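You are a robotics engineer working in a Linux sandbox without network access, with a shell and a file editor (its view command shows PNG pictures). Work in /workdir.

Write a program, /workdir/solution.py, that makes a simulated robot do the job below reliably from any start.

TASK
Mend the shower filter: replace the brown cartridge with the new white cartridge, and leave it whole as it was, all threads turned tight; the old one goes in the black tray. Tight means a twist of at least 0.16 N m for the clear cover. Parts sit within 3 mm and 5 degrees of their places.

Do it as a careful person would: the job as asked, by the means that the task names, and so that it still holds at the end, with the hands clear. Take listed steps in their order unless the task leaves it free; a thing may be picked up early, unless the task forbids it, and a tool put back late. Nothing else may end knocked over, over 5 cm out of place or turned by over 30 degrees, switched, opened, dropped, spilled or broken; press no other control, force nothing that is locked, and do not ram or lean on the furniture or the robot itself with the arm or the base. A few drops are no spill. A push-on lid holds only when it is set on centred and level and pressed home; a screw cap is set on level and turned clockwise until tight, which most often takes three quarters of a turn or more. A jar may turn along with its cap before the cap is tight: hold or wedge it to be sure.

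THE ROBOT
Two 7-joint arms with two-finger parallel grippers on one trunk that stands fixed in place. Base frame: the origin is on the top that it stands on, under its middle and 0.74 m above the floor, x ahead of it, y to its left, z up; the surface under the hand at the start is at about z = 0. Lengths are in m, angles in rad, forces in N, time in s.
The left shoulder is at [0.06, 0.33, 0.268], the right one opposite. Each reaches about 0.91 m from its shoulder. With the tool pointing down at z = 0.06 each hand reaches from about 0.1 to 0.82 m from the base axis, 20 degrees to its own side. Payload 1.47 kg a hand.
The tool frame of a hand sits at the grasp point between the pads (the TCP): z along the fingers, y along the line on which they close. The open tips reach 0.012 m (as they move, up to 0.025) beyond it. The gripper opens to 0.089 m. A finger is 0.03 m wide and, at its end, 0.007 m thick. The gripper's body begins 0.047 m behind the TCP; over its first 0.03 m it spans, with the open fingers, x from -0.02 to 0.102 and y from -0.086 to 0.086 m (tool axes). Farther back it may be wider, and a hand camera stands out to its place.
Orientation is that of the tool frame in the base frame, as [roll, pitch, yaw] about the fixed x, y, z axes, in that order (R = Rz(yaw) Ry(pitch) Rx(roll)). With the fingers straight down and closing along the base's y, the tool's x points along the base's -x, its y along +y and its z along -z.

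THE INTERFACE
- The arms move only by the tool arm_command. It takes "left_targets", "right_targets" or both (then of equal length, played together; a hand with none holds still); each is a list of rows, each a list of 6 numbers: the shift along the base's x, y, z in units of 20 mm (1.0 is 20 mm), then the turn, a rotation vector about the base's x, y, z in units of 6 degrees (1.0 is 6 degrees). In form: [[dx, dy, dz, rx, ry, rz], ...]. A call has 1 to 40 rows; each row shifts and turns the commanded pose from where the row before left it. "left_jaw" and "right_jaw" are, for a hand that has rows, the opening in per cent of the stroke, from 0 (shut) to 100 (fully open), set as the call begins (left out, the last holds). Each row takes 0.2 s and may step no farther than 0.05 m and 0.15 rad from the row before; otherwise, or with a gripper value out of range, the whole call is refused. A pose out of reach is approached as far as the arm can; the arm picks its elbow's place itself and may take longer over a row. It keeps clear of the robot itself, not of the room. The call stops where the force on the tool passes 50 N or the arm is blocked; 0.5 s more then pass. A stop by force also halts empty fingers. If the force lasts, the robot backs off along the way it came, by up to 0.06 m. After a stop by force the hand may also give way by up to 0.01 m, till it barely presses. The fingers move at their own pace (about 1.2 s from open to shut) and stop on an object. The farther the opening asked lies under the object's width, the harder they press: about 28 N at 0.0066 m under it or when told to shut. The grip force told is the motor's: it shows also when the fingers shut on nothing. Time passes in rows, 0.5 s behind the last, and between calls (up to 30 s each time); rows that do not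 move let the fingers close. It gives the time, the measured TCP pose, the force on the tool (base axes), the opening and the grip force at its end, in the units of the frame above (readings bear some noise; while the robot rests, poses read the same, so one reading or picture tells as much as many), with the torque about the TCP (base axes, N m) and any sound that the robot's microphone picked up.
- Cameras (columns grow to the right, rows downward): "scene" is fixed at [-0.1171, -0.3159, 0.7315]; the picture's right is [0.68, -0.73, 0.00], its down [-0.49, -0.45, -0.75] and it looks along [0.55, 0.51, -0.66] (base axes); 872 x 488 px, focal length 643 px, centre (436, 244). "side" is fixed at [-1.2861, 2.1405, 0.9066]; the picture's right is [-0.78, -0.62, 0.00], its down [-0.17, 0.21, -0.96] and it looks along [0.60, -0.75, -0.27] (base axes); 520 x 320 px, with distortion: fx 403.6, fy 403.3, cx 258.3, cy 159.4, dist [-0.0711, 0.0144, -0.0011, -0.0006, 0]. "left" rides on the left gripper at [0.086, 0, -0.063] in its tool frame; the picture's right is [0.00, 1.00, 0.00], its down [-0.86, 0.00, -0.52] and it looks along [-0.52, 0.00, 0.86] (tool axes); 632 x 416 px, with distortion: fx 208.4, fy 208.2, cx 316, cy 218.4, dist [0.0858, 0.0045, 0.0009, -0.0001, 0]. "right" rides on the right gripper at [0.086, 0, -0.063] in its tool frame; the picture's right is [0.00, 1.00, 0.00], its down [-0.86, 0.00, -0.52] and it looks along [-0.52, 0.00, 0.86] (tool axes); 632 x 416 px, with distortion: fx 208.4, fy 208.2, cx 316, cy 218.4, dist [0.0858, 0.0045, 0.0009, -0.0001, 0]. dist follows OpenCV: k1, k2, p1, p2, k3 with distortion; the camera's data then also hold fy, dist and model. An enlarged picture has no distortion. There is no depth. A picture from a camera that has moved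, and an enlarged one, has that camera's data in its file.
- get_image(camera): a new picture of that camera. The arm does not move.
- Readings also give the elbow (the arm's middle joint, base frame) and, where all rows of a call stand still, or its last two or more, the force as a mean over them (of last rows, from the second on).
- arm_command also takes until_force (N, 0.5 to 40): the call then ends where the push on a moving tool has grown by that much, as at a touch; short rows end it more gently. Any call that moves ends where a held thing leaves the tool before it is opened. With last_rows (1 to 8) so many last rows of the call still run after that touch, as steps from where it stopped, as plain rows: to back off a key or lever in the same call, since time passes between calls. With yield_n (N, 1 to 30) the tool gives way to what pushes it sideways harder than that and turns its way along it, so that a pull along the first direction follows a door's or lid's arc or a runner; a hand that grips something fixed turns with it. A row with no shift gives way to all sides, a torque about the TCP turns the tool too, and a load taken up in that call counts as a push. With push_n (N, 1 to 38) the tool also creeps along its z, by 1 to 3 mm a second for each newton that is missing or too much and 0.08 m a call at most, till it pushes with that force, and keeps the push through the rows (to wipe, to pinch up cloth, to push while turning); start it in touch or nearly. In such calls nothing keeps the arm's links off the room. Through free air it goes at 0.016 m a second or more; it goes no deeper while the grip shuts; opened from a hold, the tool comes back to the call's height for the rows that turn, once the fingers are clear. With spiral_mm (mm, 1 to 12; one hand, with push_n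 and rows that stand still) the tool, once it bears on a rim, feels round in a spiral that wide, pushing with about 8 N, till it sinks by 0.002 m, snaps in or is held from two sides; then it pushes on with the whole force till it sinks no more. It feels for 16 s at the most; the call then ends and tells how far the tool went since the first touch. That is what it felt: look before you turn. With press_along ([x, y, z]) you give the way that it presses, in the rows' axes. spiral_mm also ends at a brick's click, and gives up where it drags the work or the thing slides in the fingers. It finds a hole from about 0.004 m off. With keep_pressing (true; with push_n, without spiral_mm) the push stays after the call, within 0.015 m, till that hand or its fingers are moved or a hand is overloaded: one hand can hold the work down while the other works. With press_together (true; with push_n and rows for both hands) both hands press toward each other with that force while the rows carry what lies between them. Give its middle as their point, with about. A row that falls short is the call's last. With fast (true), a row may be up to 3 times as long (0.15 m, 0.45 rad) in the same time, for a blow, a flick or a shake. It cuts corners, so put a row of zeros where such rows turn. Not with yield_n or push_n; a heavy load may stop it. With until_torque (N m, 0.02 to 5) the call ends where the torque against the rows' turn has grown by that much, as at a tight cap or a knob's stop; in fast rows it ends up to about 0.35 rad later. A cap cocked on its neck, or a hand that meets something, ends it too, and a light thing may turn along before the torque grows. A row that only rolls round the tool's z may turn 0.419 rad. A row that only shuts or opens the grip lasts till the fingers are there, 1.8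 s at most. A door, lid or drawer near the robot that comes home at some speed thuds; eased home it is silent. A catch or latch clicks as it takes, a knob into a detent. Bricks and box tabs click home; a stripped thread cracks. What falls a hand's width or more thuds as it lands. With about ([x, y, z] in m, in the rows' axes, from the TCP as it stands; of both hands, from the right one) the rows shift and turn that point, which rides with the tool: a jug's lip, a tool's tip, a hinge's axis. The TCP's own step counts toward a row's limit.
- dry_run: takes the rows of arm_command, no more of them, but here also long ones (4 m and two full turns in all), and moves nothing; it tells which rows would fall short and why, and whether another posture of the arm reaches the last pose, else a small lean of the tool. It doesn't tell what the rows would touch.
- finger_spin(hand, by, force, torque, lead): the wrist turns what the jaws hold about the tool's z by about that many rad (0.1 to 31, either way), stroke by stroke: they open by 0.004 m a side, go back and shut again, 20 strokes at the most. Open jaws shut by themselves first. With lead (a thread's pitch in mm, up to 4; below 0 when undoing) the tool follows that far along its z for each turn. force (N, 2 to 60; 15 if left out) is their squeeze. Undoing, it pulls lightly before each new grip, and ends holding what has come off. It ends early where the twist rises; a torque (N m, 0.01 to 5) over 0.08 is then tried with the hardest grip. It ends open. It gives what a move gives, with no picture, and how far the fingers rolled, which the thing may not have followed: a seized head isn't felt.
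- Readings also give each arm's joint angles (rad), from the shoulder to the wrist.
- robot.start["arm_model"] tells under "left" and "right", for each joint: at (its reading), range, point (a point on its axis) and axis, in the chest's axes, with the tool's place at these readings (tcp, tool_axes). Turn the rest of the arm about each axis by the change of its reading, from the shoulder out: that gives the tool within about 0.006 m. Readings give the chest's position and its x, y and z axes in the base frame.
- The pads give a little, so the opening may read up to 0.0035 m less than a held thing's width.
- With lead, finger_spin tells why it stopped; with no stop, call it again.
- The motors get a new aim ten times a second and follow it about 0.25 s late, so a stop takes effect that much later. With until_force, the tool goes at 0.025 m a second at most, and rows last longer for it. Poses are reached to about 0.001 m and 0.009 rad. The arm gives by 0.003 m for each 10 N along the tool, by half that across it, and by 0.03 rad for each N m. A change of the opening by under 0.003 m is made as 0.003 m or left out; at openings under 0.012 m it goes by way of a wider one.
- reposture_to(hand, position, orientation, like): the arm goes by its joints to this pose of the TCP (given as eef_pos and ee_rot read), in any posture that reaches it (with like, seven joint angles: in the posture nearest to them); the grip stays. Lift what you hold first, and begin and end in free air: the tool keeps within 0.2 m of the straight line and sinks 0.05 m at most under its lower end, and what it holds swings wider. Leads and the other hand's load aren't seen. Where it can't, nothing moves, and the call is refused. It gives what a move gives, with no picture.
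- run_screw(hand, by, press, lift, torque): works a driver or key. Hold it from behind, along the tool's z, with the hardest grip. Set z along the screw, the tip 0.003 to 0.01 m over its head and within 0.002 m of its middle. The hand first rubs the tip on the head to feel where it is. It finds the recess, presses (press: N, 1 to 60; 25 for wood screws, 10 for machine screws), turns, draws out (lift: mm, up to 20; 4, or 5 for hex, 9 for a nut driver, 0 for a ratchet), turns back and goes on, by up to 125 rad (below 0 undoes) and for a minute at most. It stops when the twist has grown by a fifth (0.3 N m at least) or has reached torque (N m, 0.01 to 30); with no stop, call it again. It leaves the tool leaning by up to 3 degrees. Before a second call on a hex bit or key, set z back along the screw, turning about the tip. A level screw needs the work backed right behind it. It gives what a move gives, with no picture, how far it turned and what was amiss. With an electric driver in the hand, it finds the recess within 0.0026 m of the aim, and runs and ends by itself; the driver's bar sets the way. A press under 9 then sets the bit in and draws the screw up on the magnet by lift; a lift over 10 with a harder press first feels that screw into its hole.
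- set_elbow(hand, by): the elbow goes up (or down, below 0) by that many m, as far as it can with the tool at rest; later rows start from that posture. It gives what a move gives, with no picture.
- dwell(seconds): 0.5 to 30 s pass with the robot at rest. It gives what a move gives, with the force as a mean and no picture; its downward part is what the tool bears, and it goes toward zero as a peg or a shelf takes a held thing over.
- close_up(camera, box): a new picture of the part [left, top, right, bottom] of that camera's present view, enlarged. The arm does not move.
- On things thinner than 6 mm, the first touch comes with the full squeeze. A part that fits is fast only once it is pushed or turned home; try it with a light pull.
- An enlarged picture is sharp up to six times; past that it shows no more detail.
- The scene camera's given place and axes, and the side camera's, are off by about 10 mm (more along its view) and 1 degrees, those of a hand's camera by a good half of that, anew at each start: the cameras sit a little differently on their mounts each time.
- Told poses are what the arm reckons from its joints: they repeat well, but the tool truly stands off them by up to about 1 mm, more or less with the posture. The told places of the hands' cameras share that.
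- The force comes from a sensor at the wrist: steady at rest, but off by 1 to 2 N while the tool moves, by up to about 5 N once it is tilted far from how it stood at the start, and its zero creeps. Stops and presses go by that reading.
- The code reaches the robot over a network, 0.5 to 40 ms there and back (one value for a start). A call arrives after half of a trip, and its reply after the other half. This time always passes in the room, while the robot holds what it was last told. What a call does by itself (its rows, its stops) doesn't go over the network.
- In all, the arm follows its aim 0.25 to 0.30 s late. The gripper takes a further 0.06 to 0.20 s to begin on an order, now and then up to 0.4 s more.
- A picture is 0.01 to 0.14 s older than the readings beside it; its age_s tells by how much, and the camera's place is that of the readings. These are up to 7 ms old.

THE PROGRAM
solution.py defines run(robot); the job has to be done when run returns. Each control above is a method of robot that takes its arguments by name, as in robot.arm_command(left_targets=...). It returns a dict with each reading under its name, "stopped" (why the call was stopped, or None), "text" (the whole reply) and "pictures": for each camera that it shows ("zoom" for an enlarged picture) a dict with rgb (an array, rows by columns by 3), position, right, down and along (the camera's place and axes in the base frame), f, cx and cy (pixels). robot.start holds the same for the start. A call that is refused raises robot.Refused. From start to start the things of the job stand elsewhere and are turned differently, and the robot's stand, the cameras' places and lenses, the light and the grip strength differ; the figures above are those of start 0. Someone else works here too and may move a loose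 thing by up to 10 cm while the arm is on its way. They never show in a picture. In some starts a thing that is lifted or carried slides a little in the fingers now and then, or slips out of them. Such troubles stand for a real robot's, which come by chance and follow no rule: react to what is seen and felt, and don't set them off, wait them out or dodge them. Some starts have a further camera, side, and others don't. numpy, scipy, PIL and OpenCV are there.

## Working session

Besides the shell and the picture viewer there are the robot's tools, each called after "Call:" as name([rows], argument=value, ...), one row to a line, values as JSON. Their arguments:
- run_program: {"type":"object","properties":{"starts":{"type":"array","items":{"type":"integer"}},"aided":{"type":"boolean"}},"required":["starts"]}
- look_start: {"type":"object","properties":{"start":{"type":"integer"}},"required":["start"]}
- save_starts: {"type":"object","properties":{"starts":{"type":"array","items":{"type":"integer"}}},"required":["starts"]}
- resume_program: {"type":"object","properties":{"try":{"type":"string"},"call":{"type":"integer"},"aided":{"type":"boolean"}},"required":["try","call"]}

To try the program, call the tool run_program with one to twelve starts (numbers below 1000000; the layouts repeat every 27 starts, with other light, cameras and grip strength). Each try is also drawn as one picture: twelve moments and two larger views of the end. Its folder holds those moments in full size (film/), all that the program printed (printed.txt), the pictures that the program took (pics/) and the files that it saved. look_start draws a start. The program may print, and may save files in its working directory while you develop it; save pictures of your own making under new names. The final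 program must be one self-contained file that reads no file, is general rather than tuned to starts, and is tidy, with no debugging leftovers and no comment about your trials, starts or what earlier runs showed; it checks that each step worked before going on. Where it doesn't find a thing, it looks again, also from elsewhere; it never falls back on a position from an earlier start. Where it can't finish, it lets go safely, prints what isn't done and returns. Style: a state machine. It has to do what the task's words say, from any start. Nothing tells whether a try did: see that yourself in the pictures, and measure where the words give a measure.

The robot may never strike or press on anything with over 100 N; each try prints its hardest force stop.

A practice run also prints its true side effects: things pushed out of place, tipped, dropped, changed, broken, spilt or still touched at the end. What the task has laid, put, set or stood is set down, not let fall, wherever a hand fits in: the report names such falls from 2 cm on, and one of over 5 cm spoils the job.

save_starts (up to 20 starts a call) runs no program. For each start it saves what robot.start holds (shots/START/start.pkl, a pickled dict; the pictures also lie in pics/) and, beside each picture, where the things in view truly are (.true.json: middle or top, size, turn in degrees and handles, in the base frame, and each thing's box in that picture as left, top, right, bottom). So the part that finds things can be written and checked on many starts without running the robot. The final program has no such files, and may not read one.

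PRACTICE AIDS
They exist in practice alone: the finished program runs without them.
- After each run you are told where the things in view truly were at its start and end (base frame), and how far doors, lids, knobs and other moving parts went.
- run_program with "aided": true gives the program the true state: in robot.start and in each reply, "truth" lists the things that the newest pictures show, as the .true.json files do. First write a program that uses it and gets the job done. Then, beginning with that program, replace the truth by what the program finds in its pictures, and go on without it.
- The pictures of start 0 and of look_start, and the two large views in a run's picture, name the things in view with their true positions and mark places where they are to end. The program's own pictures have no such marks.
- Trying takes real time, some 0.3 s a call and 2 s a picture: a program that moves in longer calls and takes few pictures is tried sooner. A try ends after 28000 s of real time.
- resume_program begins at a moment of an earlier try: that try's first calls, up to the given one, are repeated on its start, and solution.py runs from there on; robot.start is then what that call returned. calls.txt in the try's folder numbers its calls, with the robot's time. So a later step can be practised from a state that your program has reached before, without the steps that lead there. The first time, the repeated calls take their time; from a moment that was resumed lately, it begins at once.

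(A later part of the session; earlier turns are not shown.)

```bash
cd /workdir/dev; cat src/p2b.py
```

```text
# ------------------------------------------------------------------- scene

# How finely a thing is searched for: the step in m, and the headings in degrees.
SEARCH_STEPS = {BODY: (0.007, range(0, 180, 15)), SCRAP: (0.015, range(0, 180, 10)),
                SPARES: (0.02, range(0, 180, 10)), LEAFLET: (0.025, range(0, 360, 6))}
LIKELY = 0.2  # score in a whole picture from which a place is worth a closer look
CLEAR = 0.36  # share of a thing's outline that has to lie on edges in an enlarged picture


@dataclass
class Sighting:
    fit: float
    view: View
    seen: Thing  # the group's first thing as it appears, with the camera's errors
    group: list


class Scene:
    """What is known of the things, and the ways to renew it from pictures."""

    def __init__(self, arms):
        self.arms = arms
        self.things = {}  # all that is not in a hand
        self.stack = []   # the parts on the filter's body, from below
        self.whole = {}   # each arm's newest whole picture

    def names(self, name):
        """The names of all that moves along with a thing."""
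        return [BODY] + self.stack if name == BODY or name in self.stack else [name]

    def group(self, name):
        return [self.things[n] for n in self.names(name)]

    def note(self, group):
        self.things.update({thing.kind: thing for thing in group})

    def shift(self, name, by):
        self.note([thing.moved(by) for thing in self.group(name)])

    def floor(self, points):
        return TRAY_FLOOR * sum(self.things[name].covers(points) for name in TRAYS)

    def carrier(self, name):
        """The thing on whose axis a part sits in the filter."""
        return self.things[self.stack[0] if name in (SIEVE, SEAL) and self.stack else BODY]

    def mount(self, name, z):
        carrier = self.carrier(name)
        self.things[name] = Thing(name, carrier.axis_at(z), carrier.axes)
        if name not in self.stack:
            self.stack.append(name)

    # Poses in which a thing may be, each as feet, axes and the step between them.

    def standing(self, kind, middle, reach):
        step, headings = SEARCH_STEPS.get(kind, (0.006, [0]))
        feet = grid(middle, reach, step)
        if kind in PARTS:
            feet[:, 2] = self.floor(feet)
        return np.repeat(feet, len(headings), 0), turn(Z, np.tile(headings, len(feet)) * DEG), step

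    def toppled(self, kind, middle, reach):
        part, spots = PARTS[kind], grid(middle, reach, 0.009)
        axes = np.vstack([turn(Z, np.arange(0, 360, 15) * DEG) @ turn(Y, np.pi / 2), turn(Y, [np.pi])])
        rise = np.where(axes[:, 2, 2] < -0.5, part.height / 2, part.radius)
        middles = spots[:, None] + Z * (self.floor(spots)[:, None] + rise)[..., None]
        return (middles - axes[:, :, 2] * part.height / 2).reshape(-1, 3), np.tile(axes, (len(spots), 1, 1)), 0.009

    def perched(self, kind):
        part, random = PARTS[kind], np.random.default_rng(0)
        axes = Rotation.random(100000, random).as_matrix()
        top = part.mouth + max(part.radius, part.height / 2)
        middles = self.things[BODY].foot + random.uniform((-0.05, -0.05, 0.02), (0.05, 0.05, top), (len(axes), 3))
        return middles - axes[:, :, 2] * part.height / 2, axes, 0.011

    def threaded(self, kind):
        carrier, heights = self.carrier(kind), np.arange(PARTS[kind].seat, PARTS[kind].mouth + 0.002, 0.003)
        return np.array([carrier.axis_at(z) for z in heights]), np.array([carrier.axes] * len(heights)), 0.003

    # Pictures.

    def look(self, arm, group=None, hands=True):
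        """Take a picture, enlarged on a group of things if one is given."""
        balls = np.vstack([np.column_stack(a.balls(a.joints)[:2]) for a in self.arms if hands or a is not arm])
        if group is None:
            self.whole[arm] = View(arm, arm.call("get_image", camera=arm.side)["pictures"][arm.side], balls)
            return self.whole[arm]
        box = self.whole[arm].frame(Shape(group, 0.008).edges[:, :3], 0.018)
        return View(arm, arm.robot.close_up(camera=arm.side, box=box)["pictures"]["zoom"], balls)

    def discover(self, views):
        """Find all things in pictures of the whole workplace; tell what is missing."""
        for name in (LEAFLET, SCRAP, SPARES, BODY, NEW):
            inside = [OLD, SIEVE, SEAL, COVER] if name == BODY else []
            group = [Thing(name, np.zeros(3))] + [Thing(kind, Z * PARTS[kind].seat) for kind in inside]
            region = (self.things[SPARES].foot, 0.16) if name == NEW else WORKPLACE
            score, group = sift(views, group, *self.standing(name, *region), count=3)[0]
            if score < 3 * LIKELY:
                self.things.clear()
                return name
            self.note(group)
            for view in views * (name == LEAFLET):
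                view.blank(group[0])
        self.stack[:] = [OLD, SIEVE, SEAL, COVER]
        return None

    def sight(self, arm, group, fallen=False):
        """Match a group of things in an enlarged picture; what is inside the filter may lean in it."""
        view, pivot = self.look(arm, group), group[0].middle
        inside = [thing.kind for thing in group[1:] if thing.kind != COVER]

        def placed(offsets):
            lean, rotation = Rotation.from_rotvec([(*offsets[6:], 0), offsets[3:6]]).as_matrix()
            return [(thing.moved(0, lean, group[1].foot) if thing.kind in inside else thing)
                    .moved(offsets[:3], rotation, pivot) for thing in group]

        height, tilt = (0.006, 0.1) if fallen else (0.0007, 0.005) if arm.calibrated else (0.005, 0.015)
        offsets, fit = view.match(placed, np.array([0.004, 0.004, height, tilt, tilt, 0.06, 0.02, 0.02]))
        return Sighting(fit, view, placed(offsets)[0], placed(offsets * (1, 1, fallen, fallen, fallen, 1, 1, 1)))

    def follow(self, view, name, reach):
        """Find a thing within some reach of its last place; None if it is not seen there."""
        group = self.group(name)
        first, fallen = group[0], group[0].tilt > 0.01
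        poses = (first.foot[None], first.axes[None], 0.006) if fallen else self.standing(first.kind, first.foot, reach)
        for score, group in sift([view], group, *poses, count=1 if reach < 0.03 else 3, fallen=fallen):
            if first.kind not in TURNED:
                sighting = Sighting(score - LIKELY, view, group[0], group)
            else:
                sighting = self.sight(view.arm, group, fallen) if score > LIKELY or reach < 0.03 else None
            if sighting and sighting.fit > CLEAR and not self.taken(sighting.seen):
                self.note(sighting.group)
                return sighting
        return None

    def taken(self, thing):
        """Whether the other cartridge is at this one's place."""
        twin = self.things.get({OLD: NEW, NEW: OLD}.get(thing.kind))
        return twin is not None and norm(twin.middle - thing.middle) < 0.02

    def review(self, arm, but=()):
        """Take a whole picture and follow the things in it that have left their places."""
        view, still = self.look(arm), (np.zeros((1, 3)), np.eye(3)[None])
        for name in sorted(set(self.things) - {*self.stack, *but}, key=lambda name: (name != LEAFLET, name)):
            shape = Shape(self.group(name), 0.008)
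            edging, share = view.edging(shape, *still, 0.005)
            near = name not in TURNED or norm(self.things[name].foot - view.pose[0]) < 0.4
            if near and share > 0.6 and edging + view.colouring(shape, *still, hastily=False) < 1.5 * LIKELY * share:
                self.follow(view, name, 0.13)
            if name == LEAFLET:
                view.blank(self.things[LEAFLET])
        return view

    def locate(self, arm, name):
        """See a thing at or near its last place."""
        view = self.review(arm, but=self.names(name))
        sighting = self.follow(view, name, 0.015 if name in TURNED else 0.13) or self.follow(view, name, 0.13)
        if not sighting:
            raise Lost(self.group(name)[0], "is not at its place")
        return sighting

    def seek(self, arm, name):
        """Look under the hand for a thing that may have fallen; tell whether it is found."""
        view = self.review(arm, but=self.names(name))
        if name not in PARTS:
            return bool(self.follow(view, name, 0.25))
        pools = [self.standing(name, view.pose[0], 0.27), self.threaded(name), self.perched(name)]
        pools += [self.toppled(name, view.pose[0], 0.27)] if name not in (SIEVE, SEAL) else []
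        places = [place for pool in pools for place in sift([view], self.group(name), *pool, count=2, fallen=True)]
        sightings = [(score, self.sight(arm, group, fallen=True)) for score, group in places
                     if score > LIKELY and not self.taken(group[0])]
        if not sightings:
            return False
        sighting = max(sightings, key=lambda pair: pair[0] + 3 * pair[1].fit)[1]
        sighting = self.sight(arm, sighting.group, fallen=True)
        return sighting.fit > CLEAR + 0.1 and self.accept(sighting.seen)

    def accept(self, thing):
        """Note where a part has come to rest, unless it cannot be there."""
        name, part = thing.kind, PARTS[thing.kind]
        if name in (SIEVE, SEAL) and thing.tilt > np.pi / 2:
            thing = thing.moved(0, turn(thing.axes[:, 0], np.pi), thing.middle)
        floor = self.floor(thing.middle)
        if not thing.fallen and norm(thing.foot - self.carrier(name).axis_at(thing.foot[2])) < 0.006:
            if thing.foot[2] < part.seat - 0.004:
                return False
            self.mount(name, thing.foot[2])
        elif thing.tilt < 8 * DEG and abs(thing.foot[2] - floor) < 0.008:
            self.things[name] = Thing(name, at_height(thing.middle, floor))
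        else:
            self.things[name] = thing
        return thing.bottom > floor - 0.008

    def inspect(self, arm):
        """See how the held part sits between the fingers, which may have squashed it."""
        held, axes = arm.carried(), arm.axes
        squash = axes @ np.diag([1, arm.opening / PARTS[SEAL].grip_width if held.kind == SEAL else 1, 1]) @ axes.T

        def placed(offsets, form=squash):
            return [held.moved(axes @ offsets[:3], form @ Rotation.from_rotvec(axes[:, :2] @ offsets[3:]).as_matrix(),
                               arm.tcp + 0.015 * axes[:, 2])]

        view = self.look(arm, [held], hands=False)
        offsets, fit = max((view.match(placed, np.array([slide, 0.0007, slide, 0.015, 25 * slide]))
                            for slide in (0.0015, 0.005)), key=lambda found: found[1])
        if fit > 0.7 * CLEAR:
            arm.take(placed(offsets, np.eye(3))[0])

    def calibrate(self, arm, sightings):
        """Correct the camera's mount so that the filter, as seen from several sides, stands upright in one place."""
        rows, wanted = [np.eye(6, 8) / np.repeat([0.005, 0.012], 3)[:, None]], [np.zeros(6)]
        for sighting in sightings:
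            (eye, axes), seen = sighting.view.pose, sighting.seen
            for shift, lever, aim, error, noise in ((axes, seen.foot - eye, -np.eye(3, 2), seen.foot, 0.0006),
                                                    (0 * axes, Z, np.zeros((3, 2)), seen.axes[:, 2] - Z, 0.004)):
                rows.append(np.hstack([shift, np.cross(axes.T, lever).T, aim]) / noise)
                wanted.append(-error / noise)
        solution, misfit = np.linalg.lstsq(np.vstack(rows), np.concatenate(wanted), rcond=None)[:2]
        if misfit[0] > 100:
            raise Stuck("the views of the filter disagree")
        arm.mount, arm.calibrated = solution[:6], True
        self.shift(BODY, at_height(solution[6:], 0) - self.things[BODY].foot)
```

```bash
cd /workdir/dev; cat src/p3.py
```

```text
# --------------------------------------------------------------------- job

ORDER = (NEW, SIEVE, SEAL, COVER)
PUSH_FITS = {NEW: 22, SEAL: 8}  # the push that the grip gives them; the finger tips do the rest
HOLDS = {SEAL: (0.066, 0.040), OLD: (0.054, 0.049)}  # height and width of what the helper grips
HEADINGS = np.arange(-180, 180, 10) * DEG
CRUISE = 0.15             # height at which fingers and loads pass over all parts
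REACH = 0.65              # how far from under its shoulder a hand works from above
LOOKOUT = 0.36            # height at which the hands pass over the leaflet
LOOKOUTS = [((0.27, 0.2, 0), (0.45, 0.2, 180)), ((0.36, 0.3, -90), (0.36, 0.12, -135)),
            ((0.52, 0.3, -120), (0.22, 0.3, -45))]  # rounds of x, y and heading for the left hand
THREAD = 3 * 2 * np.pi    # turn of the cover from free to seated
THREAD_RISE = 0.009
TIGHT, AIMED_TWIST = 0.16, 0.30
FIRM_PUSH, LIGHT_PUSH = 38, 10  # the table's friction under these holds the body still


class State(Enum):
    SURVEY = auto()
    DECIDE = auto()
    CALIBRATE = auto()
    LOOSEN = auto()
    UNSCREW = auto()
    PULL = auto()
    PICK = auto()
    PARK = auto()
    DISCARD = auto()
    FIT = auto()
    PRESS = auto()
    SCREW = auto()
    TIGHTEN = auto()
    CHECK = auto()
    RECOVER = auto()
    SEARCH = auto()
    FINISH = auto()
    DONE = auto()


def grip_poses(thing, heading, lean=0.0):
    """Tool poses over a part, with the part lifted, and at the part."""
    part, axes = PARTS[thing.kind], hand_axes(heading, lean)
    if thing.fallen:
        tips = thing.middle + axes[:, 2] * min(0.008, part.height / 3)
    else:
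        tips = thing.foot + thing.axes[:, 2] * (part.grip_at + 0.015 * abs(axes[:, 0] @ thing.axes[:, 2]))
    tcp = tips - axes[:, 2] * tip_reach(thing.grip_width)
    return [(tcp + Z * rise, axes) for rise in (max(CRUISE - tips[2], 0.04), CRUISE - thing.bottom, 0)]


def righting_lean(axis):
    """The lean of the hand that turns an axis, given in tool axes, upward."""
    return np.arctan2(-axis[0], -axis[2])


def place_poses(load, spot, heading):
    """Tool poses that hold a load beside a spot, over it and on it: upright, or else lying."""
    lean = righting_lean(load.axes[:, 2])
    upright = -78 * DEG < lean < 55 * DEG
    axes = hand_axes(heading, lean if upright else lean - np.copysign(np.pi / 2, lean))
    held, over = load.moved(0, axes), at_height(spot, CRUISE)
    base = held.foot if upright else at_height(held.middle, held.bottom)
    return [(point - base, axes) for point in (over + 0.025 * turn(Z, heading) @ X, over, spot)]


def hold_poses(foot, kind, heading, dip):
    """The helper's way in from the side to what it grips while a part is pulled."""
    height, width = HOLDS[kind]
    axes = hand_axes(heading, dip - np.pi / 2)
    tcp = at_height(foot, height) + axes[:, 2] * (0.008 - tip_reach(width))
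    aside = tcp - 0.05 * axes[:, 2]
    return [(aside + 0.1 * Z - 0.04 * axes[:, 2], axes), (aside, axes), (tcp, axes)]


class Job:
    """The state machine; each state is the method of its name and returns the next state."""

    def __init__(self, robot):
        readings = dict(robot.start)
        self.arms = [Arm(robot, side, readings) for side in ("left", "right")]
        self.arm = self.worker = self.arms[0]
        self.scene = Scene(self.arms)
        self.things, self.stack = self.scene.things, self.scene.stack
        self.planner = Planner(self.arms, self.things)
        self.part = None     # the part in work
        self.lost = None     # the thing to search for
        self.seated = True   # whether the top part of the stack is known to be home
        self.afresh = False  # whether the part in work is to be put down and taken anew
        self.twist = 0.0     # with which the cover was tightened
        self.checked = False
        self.setbacks = Counter()

    def run(self):
        state = State.SURVEY
        while state is not State.DONE:
            try:
                state = getattr(self, state.name.lower())()
            except (Stuck, self.arm.robot.Refused) as trouble:
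                print(f"{state.name.lower()}: {trouble}")
                state = self.set_back(state, trouble)
        print(self.report())

    def set_back(self, state, trouble):
        if state is State.FINISH:
            return State.DONE
        self.setbacks[state, self.part] += 1
        count = self.setbacks[state, self.part]
        if isinstance(trouble, Lost):
            self.lost, self.afresh = trouble.thing.kind, False
            self.things[self.lost] = trouble.thing
        elif state in (State.FIT, State.SCREW) or state is State.PRESS and self.part != NEW:
            self.afresh = count % 2 == 0
        return State.RECOVER if count <= (1 if state in (State.SURVEY, State.SEARCH) else 5) else State.FINISH

    def report(self):
        if self.checked:
            return f"Done: the cartridge is replaced and the cover tightened with {self.twist:.2f} N m."
        left = [f"the {name} is not fitted" for name in ORDER if name not in self.stack or NEW not in self.stack]
        left += [] if self.scrapped() else [f"the {OLD} is not in the {SCRAP}"]
        left += [] if self.twist >= TIGHT else [f"the {COVER} is not tightened"]
        return "Not done: " + "; ".join(left or ["the result is not confirmed"]) + "."

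    def scrapped(self):
        return OLD in self.things and OLD not in self.stack and self.things[SCRAP].covers(self.things[OLD].middle)

    def astray(self, name):
        """Whether a loose part has to be moved before the work goes on."""
        thing = self.things[name]
        if name == OLD:
            return not self.scrapped()
        gap = self.things[BODY].distance(at_height(thing.middle, 0.02)) - PARTS[name].radius
        return thing.fallen or gap < 0.012 or self.things[SCRAP].covers(thing.middle)

    # States.

    def survey(self):
        """Find the things from above and share out the work between the hands."""
        for arm in self.arms:
            arm.rise(max(LOOKOUT - arm.tcp[2], 0.0))
        views = []
        for places in LOOKOUTS:
            for (x, y, heading), arm in product(places, self.arms):
                with suppress(NoWay):
                    self.look_from(arm, np.array([x, y * arm.outward, LOOKOUT]), heading * DEG * arm.outward)
                views.append(self.scene.look(arm))
            missing = self.scene.discover(views)
            if not missing:
                self.arm = self.worker = min(self.arms, key=lambda arm: norm(self.things[NEW].foot - arm.shoulder))
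                self.stand_by(self.helper)
                return State.DECIDE
        raise Stuck(f"the {missing} is nowhere to be seen")

    def decide(self):
        """Choose the next step, its part and its hand from where the parts are."""
        if self.lost:
            return State.SEARCH
        wanted = ORDER[min(len(self.stack), 3)]
        if self.arm.load:
            self.part = self.arm.load.kind
            ready = self.part == wanted and self.scrapped() and self.arm is self.worker and not self.afresh
            return State.DISCARD if self.part == OLD else State.FIT if ready else State.PARK
        strays = [name for name in (*ORDER, OLD) if name not in self.stack and self.astray(name)]
        if strays:
            self.part, state = strays[0], State.PICK
        elif OLD in self.stack or self.afresh and not self.seated:
            self.part = self.stack[-1]
            state = {COVER: State.LOOSEN, SIEVE: State.PICK}.get(self.part, State.PULL)
        elif not self.seated:
            self.part = self.stack[-1]
            state = State.SCREW if self.part == COVER else State.PRESS
        else:
            self.part = wanted
            state = State.PICK if wanted not in self.stack else State.TIGHTEN if self.twist < TIGHT else State.CHECK
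        self.use(self.hand_for(self.part))
        return state if self.arm.calibrated else State.CALIBRATE

    def calibrate(self):
        """Find how the camera sits on the hand by viewing the filter from three sides."""
        arm, sightings = self.arm, []
        inward, turns = bearing(arm.shoulder - self.things[BODY].foot), np.linspace(-0.6, 0.6, 5)
        for side in np.array([2.0, 0, -2.0]) * np.copysign(1, wrap(arm.heading - inward)):
            options = [[(at_height(self.things[BODY].foot, 0.17), hand_axes(inward + side + by))] for by in turns]
            with suppress(NoWay):
                self.planner.travel(arm, self.planner.plans(arm, options, rolls=(0,), bias=5 * np.abs(turns), gap=0.015))
                sightings.append(self.scene.locate(arm, BODY))
        if len(sightings) < 2:
            raise NoWay("the hand cannot get round the filter")
        self.scene.calibrate(arm, sightings)
        return State.DECIDE

    def loosen(self):
        """Break the cover loose while pressing the filter onto the table."""
        arm = self.arm
        zero = self.clamp_cover(self.sweep()[0])
        for step in range(12):
            arm.spin(5 * DEG, 0.045, push_n=FIRM_PUSH, keep_pressing=True)
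            if step >= 3 and zero - arm.twist < 0.15:
                arm.ease()
                return State.UNSCREW
        arm.ease()
        arm.spin(-60 * DEG, 0.1)
        raise Stuck("the filter turns along with its cover")

    def unscrew(self):
        """Turn the cover until it lifts off without the filter's weight."""
        arm, (low, high), turned = self.arm, self.sweep(), 0.0
        while turned < 2 * THREAD:
            zero = self.regrip(low, THREAD_RISE * min(turned / THREAD, 1))
            arm.spin(high - low, push_n=LIGHT_PUSH)
            arm.ease()
            turned += high - low
            if turned > THREAD + 1.0:
                standing = arm.tcp
                arm.rise(0.008, pace=0.004)
                arm.rest(3)
                if zero - arm.push < 2.5:
                    self.scene.shift(BODY, at_height(standing - self.things[BODY].foot, 0))
                    self.things[COVER].foot = at_height(arm.tcp, PARTS[COVER].seat + THREAD_RISE + 0.008)
                    self.lift(COVER)
                    return State.DECIDE
                arm.feel(standing - 0.004 * Z, 3.0, pace=0.002)
        raise Stuck("the cover does not come off")

    def pull(self):
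        """Pull the top part out of its push fit while the helper holds what is under it."""
        arm, helper, name = self.arm, self.helper, self.part
        for _ in range(3):
            planned = self.things[BODY].foot
            heading, dip, lean = self.team_up(name)
            if norm(self.scene.locate(arm, name).group[0].foot - planned) < 0.012:
                break
            self.stand_by(helper)
        else:
            raise Stuck("the filter does not stay in one place")
        helper.jaw(HOLDS[name][1] + 0.022)
        for tcp, axes in hold_poses(self.things[BODY].foot, name, heading, dip)[1:]:
            if not helper.feel(tcp, 6.0, axes):
                raise Stuck("the helper meets something on its way")
        helper.grip(HOLDS[name][1], BODY)
        sighting = self.scene.sight(arm, self.scene.group(name))
        if sighting.fit > CLEAR:
            self.scene.note(sighting.group)
        self.grasp(name, heading, lean)
        self.lift(name)
        self.withdraw(helper)
        return State.DECIDE

    def pick(self):
        """Take up a loose part, with the fingers as nearly along its axis as there is room for."""
        name, thing = self.part, self.things[self.part]
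        leans = (0, -10, 10) if name in (SIEVE, SEAL) else (0, -10, 10, -20, 20, -35)
        askew = thing.tilt > 0.1
        turns = (0, np.pi) if np.sin(thing.tilt) > 0.1 else HEADINGS

        def ways():
            along = bearing(self.things[name].axes[:, 2]) if len(turns) == 2 else 0
            return [(along + by, lean * DEG) for by, lean in product(turns, range(-55, 30, 5) if askew else leans)]

        slants = [way[1] if name == OLD else righting_lean(thing.axes[:, 2] @ hand_axes(*way)) for way in ways()]
        index = self.approach(name, lambda: [grip_poses(self.things[name], *way) for way in ways()],
                              thing.grip_width + 0.022, bias=8 * np.abs(slants))
        self.afresh |= thing.fallen
        self.grasp(name, *ways()[index])
        self.lift(name)
        return State.DECIDE

    def park(self):
        """Put the held part on a free spot near the filter."""
        for _ in range(3):
            plans, spots = self.parking()
            plan = self.planner.travel(self.arm, plans)
            self.scene.review(self.arm)
            if self.room_at(spots[plan.option]) > -0.01:
                self.set_down(spots[plan.option])
                return State.DECIDE
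        raise Stuck(f"there is no room for the {self.part}")

    def discard(self):
        """Put the old cartridge in the black tray, or else where the other hand can take it."""
        if not self.reaches(self.arm, SCRAP):
            return State.PARK
        self.approach(SCRAP, lambda: [place_poses(self.arm.load, self.things[SCRAP].foot + Z * TRAY_FLOOR, h)
                                      for h in HEADINGS])
        self.set_down(self.things[SCRAP].foot + Z * TRAY_FLOOR)
        return State.DECIDE

    def fit(self):
        """Lower the held part onto the filter until it is engaged."""
        arm, name, part = self.arm, self.part, PARTS[self.part]

        def poses(height, heading):
            return place_poses(arm.load, at_height(self.scene.carrier(name).axis_at(part.mouth), height), heading)

        heading = HEADINGS[self.approach(BODY, lambda: [poses(part.seat, h) for h in HEADINGS])]
        self.scene.inspect(arm)
        arm.settle(*poses(part.mouth + 0.008, heading)[-1], within=0.0005)
        home = poses(part.seat, heading)[-1][0]
        arm.feel(home, 3.0, pace=0.002)
        if name != COVER and self.setbacks[State.FIT, name] and arm.carried().foot[2] > part.mouth - 0.003:
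            arm.rest(4, push_n=10, spiral_mm=4, press_along=[0, 0, -1])
            arm.ease()
        arm.bear(home[2], PUSH_FITS.get(name, 4))
        arm.ease()
        self.scene.inspect(arm)
        engaged = {COVER: part.seat + THREAD_RISE + 0.002, SEAL: part.mouth + 0.002}.get(name, part.mouth - 0.003)
        height = arm.carried().foot[2]
        if height > engaged:
            raise Stuck(f"the {name} does not go on")
        self.release()
        self.scene.mount(name, part.seat if name == SIEVE else height)
        self.seated = False
        return State.DECIDE

    def press(self):
        """Press the top part home with the finger tips and check its height."""
        name = self.part
        self.approach(name, lambda: [grip_poses(self.things[name], h) for h in HEADINGS],
                      bias=np.abs(wrap(HEADINGS - self.arm.heading - self.setbacks[State.PRESS, name] * np.pi / 2)))
        self.touch_top(name, firmly=name in PUSH_FITS)
        return State.DECIDE

    def screw(self):
< truncated lines 324-326 >
...COVER], high)], STROKE)
        self.grasp(COVER, high)
        for stroke in range(1, int(1.6 * THREAD / (high - low)) + 2):
            stopped = not arm.spin(low - high, push_n=LIGHT_PUSH, until_torque=0.07)
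            arm.ease()
            if stopped and stroke * (high - low) > THREAD - 1.0:
                break
            self.regrip(high, THREAD_RISE * max(1 - stroke * (high - low) / THREAD, 0))
        self.let_cover_go()
        self.touch_top(COVER)
        return State.DECIDE

    def tighten(self):
        """Turn the seated cover until the wrist feels the aimed twist."""
        arm = self.arm
        zero, twists = self.clamp_cover(np.mean(self.sweep()) + 0.5), [0.0]
        while len(twists) < 16 and min(twists[-2:]) < AIMED_TWIST:
            arm.rows([np.r_[0, 0, 0, -0.035 * Z]] * 2 + [np.zeros(6)], push_n=FIRM_PUSH, keep_pressing=True)
            twists.append(arm.twist - zero)
        arm.ease()
        self.let_cover_go()
        if sorted(twists)[-2] < TIGHT + 0.08:
            raise Stuck("the cover does not get tight")
        self.twist = sorted(twists)[-2]
        return State.DECIDE

    def check(self):
        """See that the old cartridge is in its tray and the filter stands closed."""
        self.view_from_above(OLD)
        self.view_from_above(BODY)
        self.checked = self.scrapped()
        return State.FINISH if self.checked else State.DECIDE

    def recover(self):
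        """Get both hands free and up after a setback."""
        self.back_off(self.arm)
        if self.things:
            self.withdraw(self.planner.other(self.arm))
        return State.DECIDE if self.things else State.SURVEY

    def search(self):
        """Look for a lost thing from its last place, and then from farther and farther round it."""
        name, last = self.lost, self.things[self.lost]
        places = [(last.middle, self.arm.heading + by) for by in (0, 2)]
        places += [(spot, 2.0 * i) for i, spot in enumerate(sorted(grid(WORKPLACE[0], (0.22, 0.44), 0.21),
                                                                   key=lambda spot: norm(spot - last.middle)))]
        for spot, heading in places:
            with suppress(NoWay):
                self.use(self.arm if norm((spot - self.arm.shoulder)[:2]) < REACH else self.planner.other(self.arm))
                self.look_from(self.arm, at_height(spot, 0.22), heading, or_higher=(0.07, 0.14))
                if self.scene.seek(self.arm, name):
                    self.lost, self.seated = None, self.seated and name not in self.stack
                    return State.DECIDE
        raise Stuck(f"the {name} is nowhere to be seen")

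    def finish(self):
        """Put down what is held and take the hands away."""
        self.back_off(self.arm)
        with suppress(Stuck):
            self.withdraw(self.planner.other(self.arm))
            if self.arm.load:
                self.park()
        if self.arm.load:
            self.arm.feel(at_height(self.arm.tcp, 0))
            self.release()
        self.stand_by(self.arm)
        return State.DONE

    # Choices.

    @property
    def helper(self):
        return self.planner.other(self.worker)

    def reaches(self, arm, *names):
        return all(norm((self.things[name].foot - arm.shoulder)[:2]) < REACH for name in names)

    def hand_for(self, name):
        if name in self.stack:
            return self.worker
        if name == OLD and self.reaches(self.helper, OLD, SCRAP) and not self.reaches(self.worker, SCRAP):
            return self.helper
        return self.worker if self.reaches(self.worker, name) else self.helper

    def sweep(self):
        """The widest range of headings through which the worker can turn on the cover."""
        cover = Thing(COVER, at_height(self.things[BODY].foot, 0.02))
        headings = bearing(self.arm.shoulder - cover.foot) + np.linspace(-2.7, 2.7, 37)
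        plans = self.planner.plans(self.arm, [grip_poses(cover, h)[::2] for h in headings], rolls=(0,),
                                   opening=0.08, touching=self.scene.names(BODY), gap=0.012)
        clear = np.unique([plan.option for plan in plans])
        run = max(np.split(clear, np.flatnonzero(np.diff(clear) > 1) + 1), key=len)
        if len(run) < 8:
            raise NoWay("there is no room to turn the cover")
        return headings[run[0]], headings[run[-1]]

    def team_plans(self, name):
        """Ways, best first, in which the helper holds the filter and the worker grips a part on it."""
        home, touching, teams = self.things[BODY].foot, self.scene.names(BODY), []
        sides, leans = list(product(HEADINGS, np.array([12, 17, 22]) * DEG)), np.array([0, 6, 11, 16]) * DEG
        over_tray = bearing(self.things[SCRAP].foot - home)
        holds = self.planner.plans(self.helper, [hold_poses(home, name, *side) for side in sides],
                                   bias=[abs(wrap(heading - over_tray)) + 5 * dip for heading, dip in sides],
                                   other_q=np.zeros(7), opening=HOLDS[name][1] + 0.022, touching=touching)
        for hold in holds[:30]:
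            options = [grip_poses(self.things[name], sides[hold.option][0], lean) for lean in leans]
            grips = self.planner.plans(self.worker, options, bias=10 * leans, other_q=hold.postures[[0, 2, 2]],
                                       opening=PARTS[name].grip_width + 0.022, touching=touching)
            teams += [(sides[hold.option], hold, leans[grip.option], grip) for grip in grips[:1]]
        if not teams:
            raise NoWay("the hands cannot both get at the filter")
        return sorted(teams, key=lambda team: team[1].cost + team[3].cost)

    def room_at(self, spot):
        """By how much a spot has more room than a part and the hand that takes it need."""
        wanted = {LEAFLET: 0.06, SCRAP: 0.04, SPARES: 0.04, SIEVE: 0.055, SEAL: 0.055, BODY: 0.06}
        room = []
        for name, thing in self.things.items():
            gap = thing.distance(at_height(spot, max(thing.middle[2], 0.01)))
            if name in TRAYS:
                gap = (np.abs((spot - thing.foot) @ thing.axes)[:2] - TRAYS[name][:2]).max()
                gap = abs(gap + TRAY_WALL / 2) if name == SPARES else gap
            room.append(gap - wanted.get(name, 0.085))
        return min(room)

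    def parking(self):
        """Plans to stand the load on free spots that leave the helper's way open, and their spots."""
        arm, other, home = self.arm, self.planner.other(self.arm), self.things[BODY].foot
        known = [a.shoulder for a in self.arms] + [p for thing in self.things.values() for p in thing.corners()]
        hull = cv2.convexHull(np.float32(known)[:, :2] * 1000)
        spots = [home + (x, y, 0) for x, y in product(np.arange(-0.3, 0.31, 0.02), repeat=2)]
        spots = [at_height(s, self.scene.floor(s)) for s in spots
                 if cv2.pointPolygonTest(hull, tuple(s[:2] * 1000), True) > 10 and self.room_at(s) > 0]
        taker = other if self.part == OLD else self.worker
        spots = [s for s in spots if norm((s - taker.shoulder)[:2]) < REACH - 0.03]
        for name in set(HOLDS) & set(self.stack):
            middles, radii, _ = self.helper.balls(self.team_plans(name)[0][1].postures, STROKE)
            spots = [s for s in spots if (Thing(self.part, s).distance(middles) - radii).min() > 0.03]
        cost = [20 * norm(s - home) - 60 * min(self.room_at(s), 0.02) for s in spots]
        options = [(cost[i], spots[i], h) for i in np.argsort(cost)[:60] for h in HEADINGS[::3]]
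        if not options:
            raise NoWay(f"there is no room for the {self.part}")
        cost, spots, _ = zip(*options)
        poses = [place_poses(arm.load, spot, heading) for _, spot, heading in options]
        return self.planner.plans(arm, poses, bias=np.array(cost), touching=[self.part],
                                  opening=PARTS[self.part].grip_width + 0.022), spots

    # Moves that the states share.

    def use(self, arm):
        if arm is not self.arm:
            self.stand_by(self.arm)
            self.arm = arm

    def look_from(self, arm, tcp, heading, or_higher=()):
        ways = list(product(np.linspace(-0.9, 0.9, 7), (0, *or_higher)))
        options = [[(tcp + Z * rise, hand_axes(heading + by))] for by, rise in ways]
        self.planner.travel(arm, self.planner.plans(arm, options, bias=np.abs(ways) @ (5, 40), gap=0.015))

    def view_from_above(self, name):
        self.look_from(self.arm, at_height(self.things[name].middle, CRUISE + 0.025), self.arm.heading, (0.1, 0.2))
        self.scene.locate(self.arm, name)

    def team_up(self, name):
        """Bring both hands near a mounted part; tell their heading, the helper's dip and the worker's lean."""
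        teams = self.team_plans(name)
        for (heading, dip), hold, lean, grip in teams[3 * self.setbacks[State.PULL, name] % len(teams)::2]:
            with suppress(NoWay):
                self.planner.travel(self.worker, [grip])
                self.planner.travel(self.helper, [hold])
                return heading, dip, lean
        raise NoWay("the hands cannot both get at the filter")

    def stand_by(self, arm):
        tcp = at_height(arm.shoulder + (0.27, 0.15 * arm.outward, 0), LOOKOUT + 0.02)
        if norm(arm.tcp - tcp) > 0.01:
            self.look_from(arm, tcp, -arm.outward * np.pi / 2)

    def back_off(self, arm):
        """Let go of what is not carried, and rise over all parts."""
        arm.ease()
        if not arm.load and arm.read("finger_force") > 5:
            arm.jaw(arm.opening + 0.018)
        lowest = arm.carried().bottom if arm.load else arm.tcp[2] - 0.025
        if lowest < CRUISE - 0.005:
            arm.rise(CRUISE - lowest, pace=0.01)

    def withdraw(self, arm):
        """Let go of the filter, if the hand is at it, and leave the way it came."""
        if arm.tcp[2] < CRUISE:
            arm.jaw(max(arm.opening, 0.07))
            arm.glide(arm.tcp - 0.05 * arm.axes[:, 2], pace=0.01)
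            arm.glide(arm.tcp + 0.1 * Z - 0.04 * arm.axes[:, 2])
        self.stand_by(arm)

    def approach(self, name, options, opening=None, bias=0.0):
        """Go over a thing by one of the options and see it there; tell which option it was."""
        arm = self.arm
        for _ in range(4):
            planned, touching = self.things[name].middle, self.scene.names(name)
            plans = (self.planner.plans(arm, options(), bias=bias, opening=opening, touching=touching)
                     or self.planner.plans(arm, options(), bias=bias, opening=opening, touching=[*touching, *TURNED]))
            plan = self.planner.travel(arm, plans)
            self.scene.locate(arm, name)
            if norm(self.things[name].middle - planned) < 0.012:
                return plan.option
        raise Stuck(f"the {name} does not stay in one place")

    def grasp(self, name, heading, lean=0.0, deeper=0.0):
        """Close the hand on a part; tell the twist on the wrist just before."""
        arm, width = self.arm, self.things[name].grip_width
        over, _, (tcp, axes) = grip_poses(self.things[name], heading, lean)
        arm.jaw(width + 0.022)
        arm.settle(*over)
        if not arm.feel(tcp - deeper * Z, axes=axes):
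            raise Stuck(f"the fingers meet something over the {name}")
        zero = arm.twist
        arm.grip(width, name)
        return zero

    def lift(self, name):
        arm = self.arm
        arm.take(self.things.pop(name))
        if name in self.stack:
            self.stack.remove(name)
            self.seated = True
            arm.rise(PARTS[name].mouth + 0.005 - arm.carried().foot[2], pace=0.004)
        arm.rise(CRUISE - arm.carried().bottom, pace=0.015)

    def release(self):
        arm, thing = self.arm, self.arm.carried()
        self.things[thing.kind], arm.load = thing, None
        arm.jaw(thing.grip_width + 0.014)
        arm.rise(CRUISE + 0.025 - arm.tcp[2], pace=0.015)

    def set_down(self, spot):
        arm, name = self.arm, self.part
        self.scene.inspect(arm)
        _, over, (tcp, axes) = place_poses(arm.load, spot, arm.heading)
        arm.settle(*over)
        if not arm.feel(tcp + 0.012 * Z):
            raise Stuck(f"the {name} meets something on its way down")
        if arm.feel(tcp - 0.012 * Z, 3.0, pace=0.002):
            raise Stuck(f"nothing bears the {name}")
        self.release()
        self.afresh = False
        if not self.things[name].fallen:
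            self.things[name] = Thing(name, spot)
        self.view_from_above(name)

    def touch_top(self, name, firmly=False):
        """Press on the top part of the stack, astride the stem, and feel whether it is down on its seat."""
        arm, part, thing = self.arm, PARTS[name], self.things[name]
        top = part.seat + (DRUM if name == NEW else part.height) + tip_reach(0.018)
        arm.jaw(0.018)
        arm.settle(at_height(thing.foot + thing.axes[:, 2] * part.height, CRUISE + 0.025), hand_axes(arm.heading), 0.001)
        arm.feel(at_height(arm.tcp, top - 0.006), pace=0.003)
        if firmly:
            arm.bear(top - 0.006, FIRM_PUSH)
            arm.ease()
            arm.rise(0.004)
            arm.feel(at_height(arm.tcp, top - 0.006), pace=0.002)
        proud = arm.tcp[2] - top
        arm.rise(CRUISE + 0.025 - arm.tcp[2])
        if proud < -0.004:
            self.stack.remove(name)
            self.seated = True
            raise Lost(thing, "is not on the filter")
        self.seated = proud < 0.002
        self.things[name] = Thing(name, thing.axis_at(part.seat + (0 if self.seated else proud)), thing.axes)
        if not self.seated:
            raise Stuck(f"the {name} stands {proud * 1000:.0f} mm over its seat")

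    def clamp_cover(self, heading):
        """Take the cover deep in the hand and press on it; tell the twist on the free wrist."""
        self.approach(COVER, lambda: [grip_poses(self.things[COVER], heading)], STROKE)
        zero = self.grasp(COVER, heading, deeper=0.015)
        self.arm.bear(self.arm.tcp[2] - 0.02, FIRM_PUSH - 8)
        self.arm.rest(3, push_n=FIRM_PUSH, keep_pressing=True)
        return zero

    def regrip(self, heading, rise):
        """Swing the open hand back round the cover; tell the force on the free hand."""
        arm = self.arm
        inward = bearing(arm.shoulder - arm.tcp)
        cover = Thing(COVER, at_height(arm.tcp, PARTS[COVER].seat + rise))
        arm.jaw(0.076)
        arm.glide(*grip_poses(cover, arm.heading)[-1], pace=0.01)
        arm.spin(wrap(heading - inward) - wrap(arm.heading - inward))
        arm.settle(*grip_poses(cover, heading)[-1])
        zero = arm.push
        arm.grip(PARTS[COVER].grip_width, COVER)
        return zero

    def let_cover_go(self):
        self.scene.shift(BODY, at_height(self.arm.tcp - self.things[COVER].foot, 0))
        self.arm.jaw(0.076)
        self.arm.rise(CRUISE + 0.025 - self.arm.tcp[2])


def run(robot):
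    Job(robot).run()
```

```bash
cd /workdir/dev; sed -n 320,330p src/p3.py; cat src/debug.py; cat vis.py; cat v2.py; cat v8.py; cat vs.py; cat ed.py; cat st.sh lg.sh; ls /workdir; ls /workdir/shots | head -50
```

```text
        self.touch_top(name, firmly=name in PUSH_FITS)
        return State.DECIDE

    def screw(self):
        """Turn the cover down to its seat."""
        arm, (low, high) = self.arm, self.sweep()
        self.approach(COVER, lambda: [grip_poses(self.things[COVER], high)], STROKE)
        self.grasp(COVER, high)
        for stroke in range(1, int(1.6 * THREAD / (high - low)) + 2):
            stopped = not arm.spin(low - high, push_n=LIGHT_PUSH, until_torque=0.07)
            arm.ease()


# ---- development only
import pickle, sys, time, traceback
np.set_printoptions(precision=4, suppress=True, linewidth=220)
NAMES={BODY:'shower filter body',OLD:'brown cartridge',NEW:'white cartridge',SIEVE:'steel sieve',SEAL:'red seal',COVER:'clear cover',SCRAP:'black tray',SPARES:'spares tray',LEAFLET:'shower filter leaflet'}
TRUTH={}; RECORD=[]
def true_thing(k):
    t=TRUTH[NAMES[k]]; c=np.array(t['centre'])
    if k in PARTS: return Thing(k,c-Z*PARTS[k].height/2)
    return Thing(k,at_height(c,0),turn(Z,t['yaw']*DEG))
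class Proxy:
    def __init__(s,robot): s._r=robot; s.start=robot.start; s.Refused=robot.Refused; s.n=0; s.job=None; s.see(robot.start)
    def see(s,r):
        for t in r.get('truth') or []:
            if 'centre' in t and t['name'] in NAMES.values():
                o=TRUTH.get(t['name'])
                if o and (norm(np.array(o['centre'])-t['centre'])>0.0025 or abs(o['tilt']-t['tilt'])>1 or (abs(o['yaw']-t['yaw'])>2 and t['name'] in (NAMES[BODY],NAMES[SCRAP],NAMES[SPARES],NAMES[LEAFLET]))): print('      T',t['name'],t['centre'],t['yaw'],t['tilt'])
                TRUTH[t['name']]=t
    def __getattr__(s,name):
        def call(**kw):
            s.n+=1
            who=[f.name for f in traceback.extract_stack()[:-1] if f.name not in('run','call','rows','<module>','<lambda>','<genexpr>','take','main','traced','_run_code','_run_module_as_main')][-4:]
            try: r=getattr(s._r,name)(**kw)
            except s.Refused as e: s.n-=1; print('  REFUSED',name,e,kw.get('like')); raise
            J=s.job
            if name in('get_image','close_up'):
                s.see(r); p=dict(next(iter(r['pictures'].values()))); p['rgb']=cv2.imencode('.png',p['rgb'])[1]
                arm=next(a for a in J.arms if a.side==kw['camera'])
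                RECORD.append(dict(n=s.n,who=who,zoom=name=='close_up',side=arm.side,pic=p,truth={k:TRUTH.get(v) for k,v in NAMES.items()},
                    readings={k:v for k,v in arm.readings.items() if k.startswith(('left_','right_'))},stack=list(J.stack),part=J.part,mount=arm.mount.copy(),
                    load=arm.load and (arm.load.kind,arm.load.foot,arm.load.axes),things={k:(t.foot.copy(),t.axes.copy()) for k,t in J.things.items()}))
                print('  #%d'%s.n,'/'.join(who),name)
                return r
            side=kw.get('hand') or ('left' if 'left_targets' in kw else 'right'); g=lambda k:np.array(r[side+'_'+k])
            extra={k:(str(v)[11:18]+str(v)[28:60] if k=='stopped' else str(v)[:90]) for k,v in r.items() if not (k.startswith(('left_','right_','stopped in')) or k in('text','truth','pictures','clock','chest position','chest axes','stops so far') or 'allow a turn' in k) and v is not None}
            if 'like' in kw and np.abs(g('joint angles')-kw['like']).max()>0.1: extra['unlike']=np.round(g('joint angles')-kw['like'],2)
            print('  #%d'%s.n,'/'.join(who),side[0],'t',r['clock'],g('eef_pos'),'F',g('force'),'Mz',g('moment')[2],'w',g('grip_width'),g('finger_force'),'q',np.round(g('joint angles'),1),extra or '')
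            return r
        return call
def run(robot):
    OUT=sys.stdout; sys.stdout=LOG=open('log.txt','w',buffering=1)
    p=Proxy(robot); p.job=job=Job(p)
    for st in State:
        n=st.name.lower()
        if hasattr(job,n) and n!='decide':
            def wrapit(f,n):
                def traced(): print('STATE',n,job.part,job.arm.side,'cpu %.0f'%time.process_time()); return f()
                return traced
            setattr(job,n,wrapit(getattr(job,n),n))
    def err(t):
        if NAMES[t.kind] not in TRUTH: return t.foot
        T=TRUTH[NAMES[t.kind]]; c=np.array(T['centre'])
        if t.kind in PARTS: return '%s e%s tilt %.0f/%s'%(t.kind[:5],np.round(1000*(t.middle-c),1),t.tilt/DEG,T['tilt'])
        return '%s e%s yaw %.0f'%(t.kind[:5],np.round(1000*(t.foot-c)[:2],1),wrap(2*(bearing(t.axes[:,0])-T['yaw']*DEG))/2/DEG)
    def spy(obj,n,show):
        f=getattr(obj,n)
        def traced(*a,**k): r=f(*a,**k); print('      V',n,*show(r,*a,**k)); return r
        setattr(obj,n,traced)
    S=job.scene; FIT=[]; m0=View.match
    def m1(*a,**k): r=m0(*a,**k); FIT.append(round(r[1],2)); return r
    View.match=m1
    spy(S,'sight',lambda r,*a,**k:('fit %.2f'%r.fit,err(r.group[0]),err(r.group[-1]) if len(r.group)>1 else ''))
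    spy(S,'inspect',lambda r,arm:('fit',*FIT[-2:],err(arm.carried()),'load',arm.load.foot,arm.load.axes[:,2]))
    spy(S,'discover',lambda r,v:(r,*[err(t) for k,t in S.things.items() if k not in S.stack]))
    spy(S,'calibrate',lambda r,arm,s:(arm.mount,err(S.things[BODY])))
    s0=sift
    def s1(*a,**k): r=s0(*a,**k); print('      V sift',len(a[2]),*['%.2f'%x[0] for x in r],err(r[0][1][0])); return r
    globals()['sift']=s1
    try: job.run()
    except Exception: traceback.print_exc(file=sys.stdout)
    pickle.dump(dict(start={k:v for k,v in robot.start.items() if k!='pictures'},record=RECORD),open('record.pkl','wb'))
    print('.\n'*0,end=''); LOG.close(); sys.stdout=OUT; print(*[l for l in open('log.txt') if not l.startswith((' ','STATE')) or 'REFUSED' in l][-12:],sep='',end='')
    print('SUMMARY calls',p.n,'pictures',len(RECORD),'setbacks',{(k[0].name,k[1]):v for k,v in job.setbacks.items() if v},'cpu %.0f'%time.process_time())
from rec import *
import types,os,time,sys
np.set_printoptions(precision=4,suppress=True,linewidth=200)
for f in ('p1','p2a','p2b'):
    if os.path.exists(f'/workdir/dev/src/{f}.py'): exec(compile(open(f'/workdir/dev/src/{f}.py').read(),f'/workdir/dev/src/{f}.py','exec'))
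def tt(r,k):
    t=r['truth'][k]; c=np.array(t['centre'])
    if k in PARTS: return Thing(k,at_height(c,np.mean(t['foot_top_z'])-PARTS[k].height/2))
    return Thing(k,at_height(c,0),turn(Z,t['yaw']*DEG))
def arms(R):
    rd={}; rob=types.SimpleNamespace(start=R['start']); return {s:Arm(rob,s,rd) for s in('left','right')},rd
def draw(v,things,I=None,col=(0,255,0),k=1,step=0.002):
    I=v.picture['rgb'][...,::-1].copy() if I is None else I
    if k!=1 and I.shape[1]<700: I=cv2.resize(I,None,fx=k,fy=k,interpolation=cv2.INTER_CUBIC)
    px,n,sh=v.trace(Shape(things,step))[:3]
    for p in px[sh]: cv2.circle(I,tuple(int(x) for x in np.rint(((p+.5)*k-.5)*16)),14,col,-1,cv2.LINE_AA,4)
    return I
def six(g,x):
    about=g[0].foot+g[0].axes[:,2]*0.03
    return [t.moved(x[:3],Rotation.from_rotvec(x[3:6]).as_matrix(),about) for t in g]
RUNS=['015_start0']+['017_start%d'%s for s in (13,19,22)]+['020_start%d'%s for s in (3,5,10,101)]
def subject(r):
    """names of what a recorded zoom was aimed at"""
    if r['who'][-1]=='inspect': return [r['load'][0]]
    best=None
    for n,(f,a) in r['things'].items():
        if n in r['stack'] or n==LEAFLET: continue
        c=f+Z*(0.04 if n==BODY else PARTS[n].height/2 if n in PARTS else 0)
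        d=np.linalg.norm(proj(r['pic'],c)-(316,208))
        if best is None or d<best[0]: best=(d,n)
    n=best[1]
    return [n] if n!=BODY else [BODY,COVER] if COVER in r['stack'] else [BODY]+r['stack']
def zooms(runs=RUNS,zoom=True):
    M=pickle.load(open('mounts.pkl','rb'))
    for run in runs:
        R=load(run); A,rd=arms(R)
        for i,r in enumerate(R['record']):
            if r['zoom']!=zoom or (run,r['side']) not in M: continue
            rd.update(r['readings']); a=A[r['side']]; a.mount=M[run,r['side']]; a.load=r['load'] and Thing(*r['load'])
            yield run,i,r,a
def balls_of(a,own=True):
    o=Arm(a.robot,'left' if a.side=='right' else 'right',a.readings)
    m,r,l=o.balls(o.joints); B=[np.c_[m,r]]
    if own: m,r,l=a.balls(a.joints); B.append(np.c_[m,r])
    return np.vstack(B)
def mk(a,r): return View(a,r['pic'],balls_of(a,r['who'][-1]!='inspect'))
from vis import *
from scipy.optimize import least_squares
from collections import defaultdict
M={}; G=defaultdict(list)
for run in RUNS:
    R=load(run); A,rd=arms(R); D={}
    for i,r in enumerate(R['record']):
        if not r['zoom'] or 'seek' in r['who'] or 'review' in r['who']: continue
        if 'inspect' in r['who']: r['who']=['inspect']
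        names=subject(r)
        if names[0] in TRAYS or max(r['truth'][n]['tilt'] for n in names)>0 or (r['who'][-1]=='inspect' and names==[SEAL]): continue
        rd.update(r['readings']); a=A[r['side']]; a.load=r['load'] and Thing(*r['load']); v=mk(a,r); g=[tt(r,n) for n in names]
        x,fit=v.match(lambda x:six(g,x),np.array([.005,.005,.005,.03,.03,.02]))
        e,ax=v.pose
        if fit>.4: D.setdefault(r['side'],[]).append((ax,(g[0].foot+Z*.03-e)@ax,x,(names[0][:5],names[-1][:5],r['who'][-1]=='inspect',a.tcp[2]>.24 and not a.load)))
    for s,d in D.items():
        def res(m): return np.array([np.r_[(x[:3]-[*m[6:],0]+ax@(m[:3]+np.cross(m[3:6],c)))/.0005,(x[3:5]+(ax@m[3:6])[:2])/.01] for ax,c,x,n in d])
        m=least_squares(lambda m:np.r_[res(m).ravel(),m[3:6]/.012],np.zeros(8),loss='soft_l1').x; M[run,s]=m[:6]
        print(run,s,len(d),m,np.round(np.median(np.abs(res(m)),0)*[.5,.5,.5,10,10],1))
        for (ax,c,x,n),e in zip(d,res(m)):
            f=unit(ax[:,2]*(1,1,0)); l=ax[:,0]; G[n].append((e[:3]@f*.5,e[:3]@l*.5,e[2]*.5,e[3:]@l[:2]*10,e[3:]@f[:2]*10))
for n in sorted(G): print(n[:3],int(n[3]),len(G[n]),np.round(np.median(G[n],0),1),np.round(np.std(G[n],0),1))
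pickle.dump(M,open('mounts.pkl','wb'))
from vis import *
from collections import defaultdict
M=pickle.load(open('mounts.pkl','rb')); D=defaultdict(list); rng=np.random.default_rng(1)
for run in sys.argv[1:]:
    R=load(run); A,rd=arms(R); S=Scene(list(A.values())); cal=[]
    for i,r in enumerate(R['record']):
        rd.update(r['readings']); a=A[r['side']]; a.load=r['load'] and Thing(*r['load'])
        if not r['zoom']: S.whole[a]=mk(a,r); continue
        a.robot.close_up=lambda **k:{'pictures':{'zoom':r['pic']}}
        S.things={k:tt(r,k) for k in r['things']}; S.stack=r['stack']; n=subject(r)[0]; t=time.time()
        if r['who'][-1]=='calibrate':
            if n!=BODY or a.tcp[2]>.2: continue
            a.mount=np.zeros(6); a.calibrated=False; cal.append(S.sight(a,S.group(n)))
            if len(cal)==3: S.calibrate(a,cal); print(run,'mount',a.mount,M[run,a.side],S.things[BODY].foot-tt(r,BODY).foot,[round(c.fit,2) for c in cal])
            continue
        a.mount=M[run,a.side]; a.calibrated=True
        if r['who'][-1]=='inspect':
            a.take(tt(r,n).moved(a.axes@(rng.normal(0,.002,3)*(1,0,1)),turn(a.axes[:,1],rng.normal(0,.04)),a.tcp)); S.inspect(a); D['in',n].append((0,*(1000*(a.carried().middle-tt(r,n).middle)),a.carried().tilt/DEG,time.time()-t))
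        else:
            S.shift(n,rng.normal(0,.003,3)*(1,1,0)); v=S.whole[a]; s=S.follow(v,n,.015 if n in TURNED else .13); top=S.names(n)[-1]
            if not s: print('none',run,i,n,top); continue
            D[n,top].append((s.fit,*(1000*(S.things[top].middle-tt(r,top).middle)),S.things[top].tilt/DEG-r['truth'][top]['tilt'],time.time()-t))
for k,d in D.items(): d=np.array(d); print(k,len(d),'fit %.2f %.2f'%(d[:,0].min(),d[:,0].mean()),'max',np.round(np.abs(d[:,1:]).max(0),1))
import re,sys,glob,numpy as np
for f in sorted(glob.glob('/workdir/runs/%s*/log.txt'%sys.argv[1])):
    st=None; out=[]
    for l in open(f):
        if l.startswith('STATE'): st=l.split()[1]; tgt=None
        if st!='fit': continue
        e=[np.array(x.split(),float) for x in re.findall(r'e\[([^]]*)\]',l)]
        if 'V sight' in l: tgt=e[-1] 
        if 'V inspect' in l and tgt is not None: out.append('%s %s'%(l.split()[5],np.round(tgt[:2]-e[0][:2],1))); tgt=None
    print(f.split('/')[-2],*out)
def sub(f,*pairs):
    s=open(f).read()
    for a,b in pairs:
        assert a in s,a
        s=s.replace(a,b)
    open(f,'w').write(s)
def between(f,a,b,new):
    s=open(f).read(); i=s.index(a); j=s.index(b,i+1) if b else len(s)
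    open(f,'w').write(s[:i]+new+s[j:])
#!/bin/bash
# st.sh RUN 'state regex' : compact log of the matching states
awk -v p="$2" '/^STATE/{on=($0 ~ p)} on' /workdir/runs/$1/log.txt | sed 's/  */ /g; s/\[ /[/g; s/ \]/]/g; s/\/glide//; s/\/rest//; s/ t [0-9.]* / /; s/ q \[[^]]*\]//; s/: the force on the tool changed//; s/.stopped.: //; s/[a-z_]*\/\([a-z_]*\/[a-z_]*\) /\1 /' | grep -v -E "${3:-ease|get_image|close_up|swing|settle|/jaw|regrip}" | cut -c1-170
#!/bin/bash
# lg.sh RUN FROM TO : compact log
awk -v a=$2 -v b=$3 '{ if ($1 ~ /^#/) n=substr($1,2)+0; if (n>=a && n<=b) print }' /workdir/runs/$1/log.txt | sed 's/  */ /g; s/\[ /[/g; s/ \]/]/g; s/\/glide//; s/\/rest//; s/_run_code\///; s/_run_module_as_main\///; s/ t [0-9.]* / /' | { if [ -z "$4" ]; then sed 's/ q \[[^]]*\]//'; else cat; fi; } | cut -c1-190
dev
pics
runs
shots
solution.py
start0
0
1
10
11
12
13
14
15
16
17
18
19
2
20
21
22
23
24
25
26
3
4
5
6
7
8
9
```

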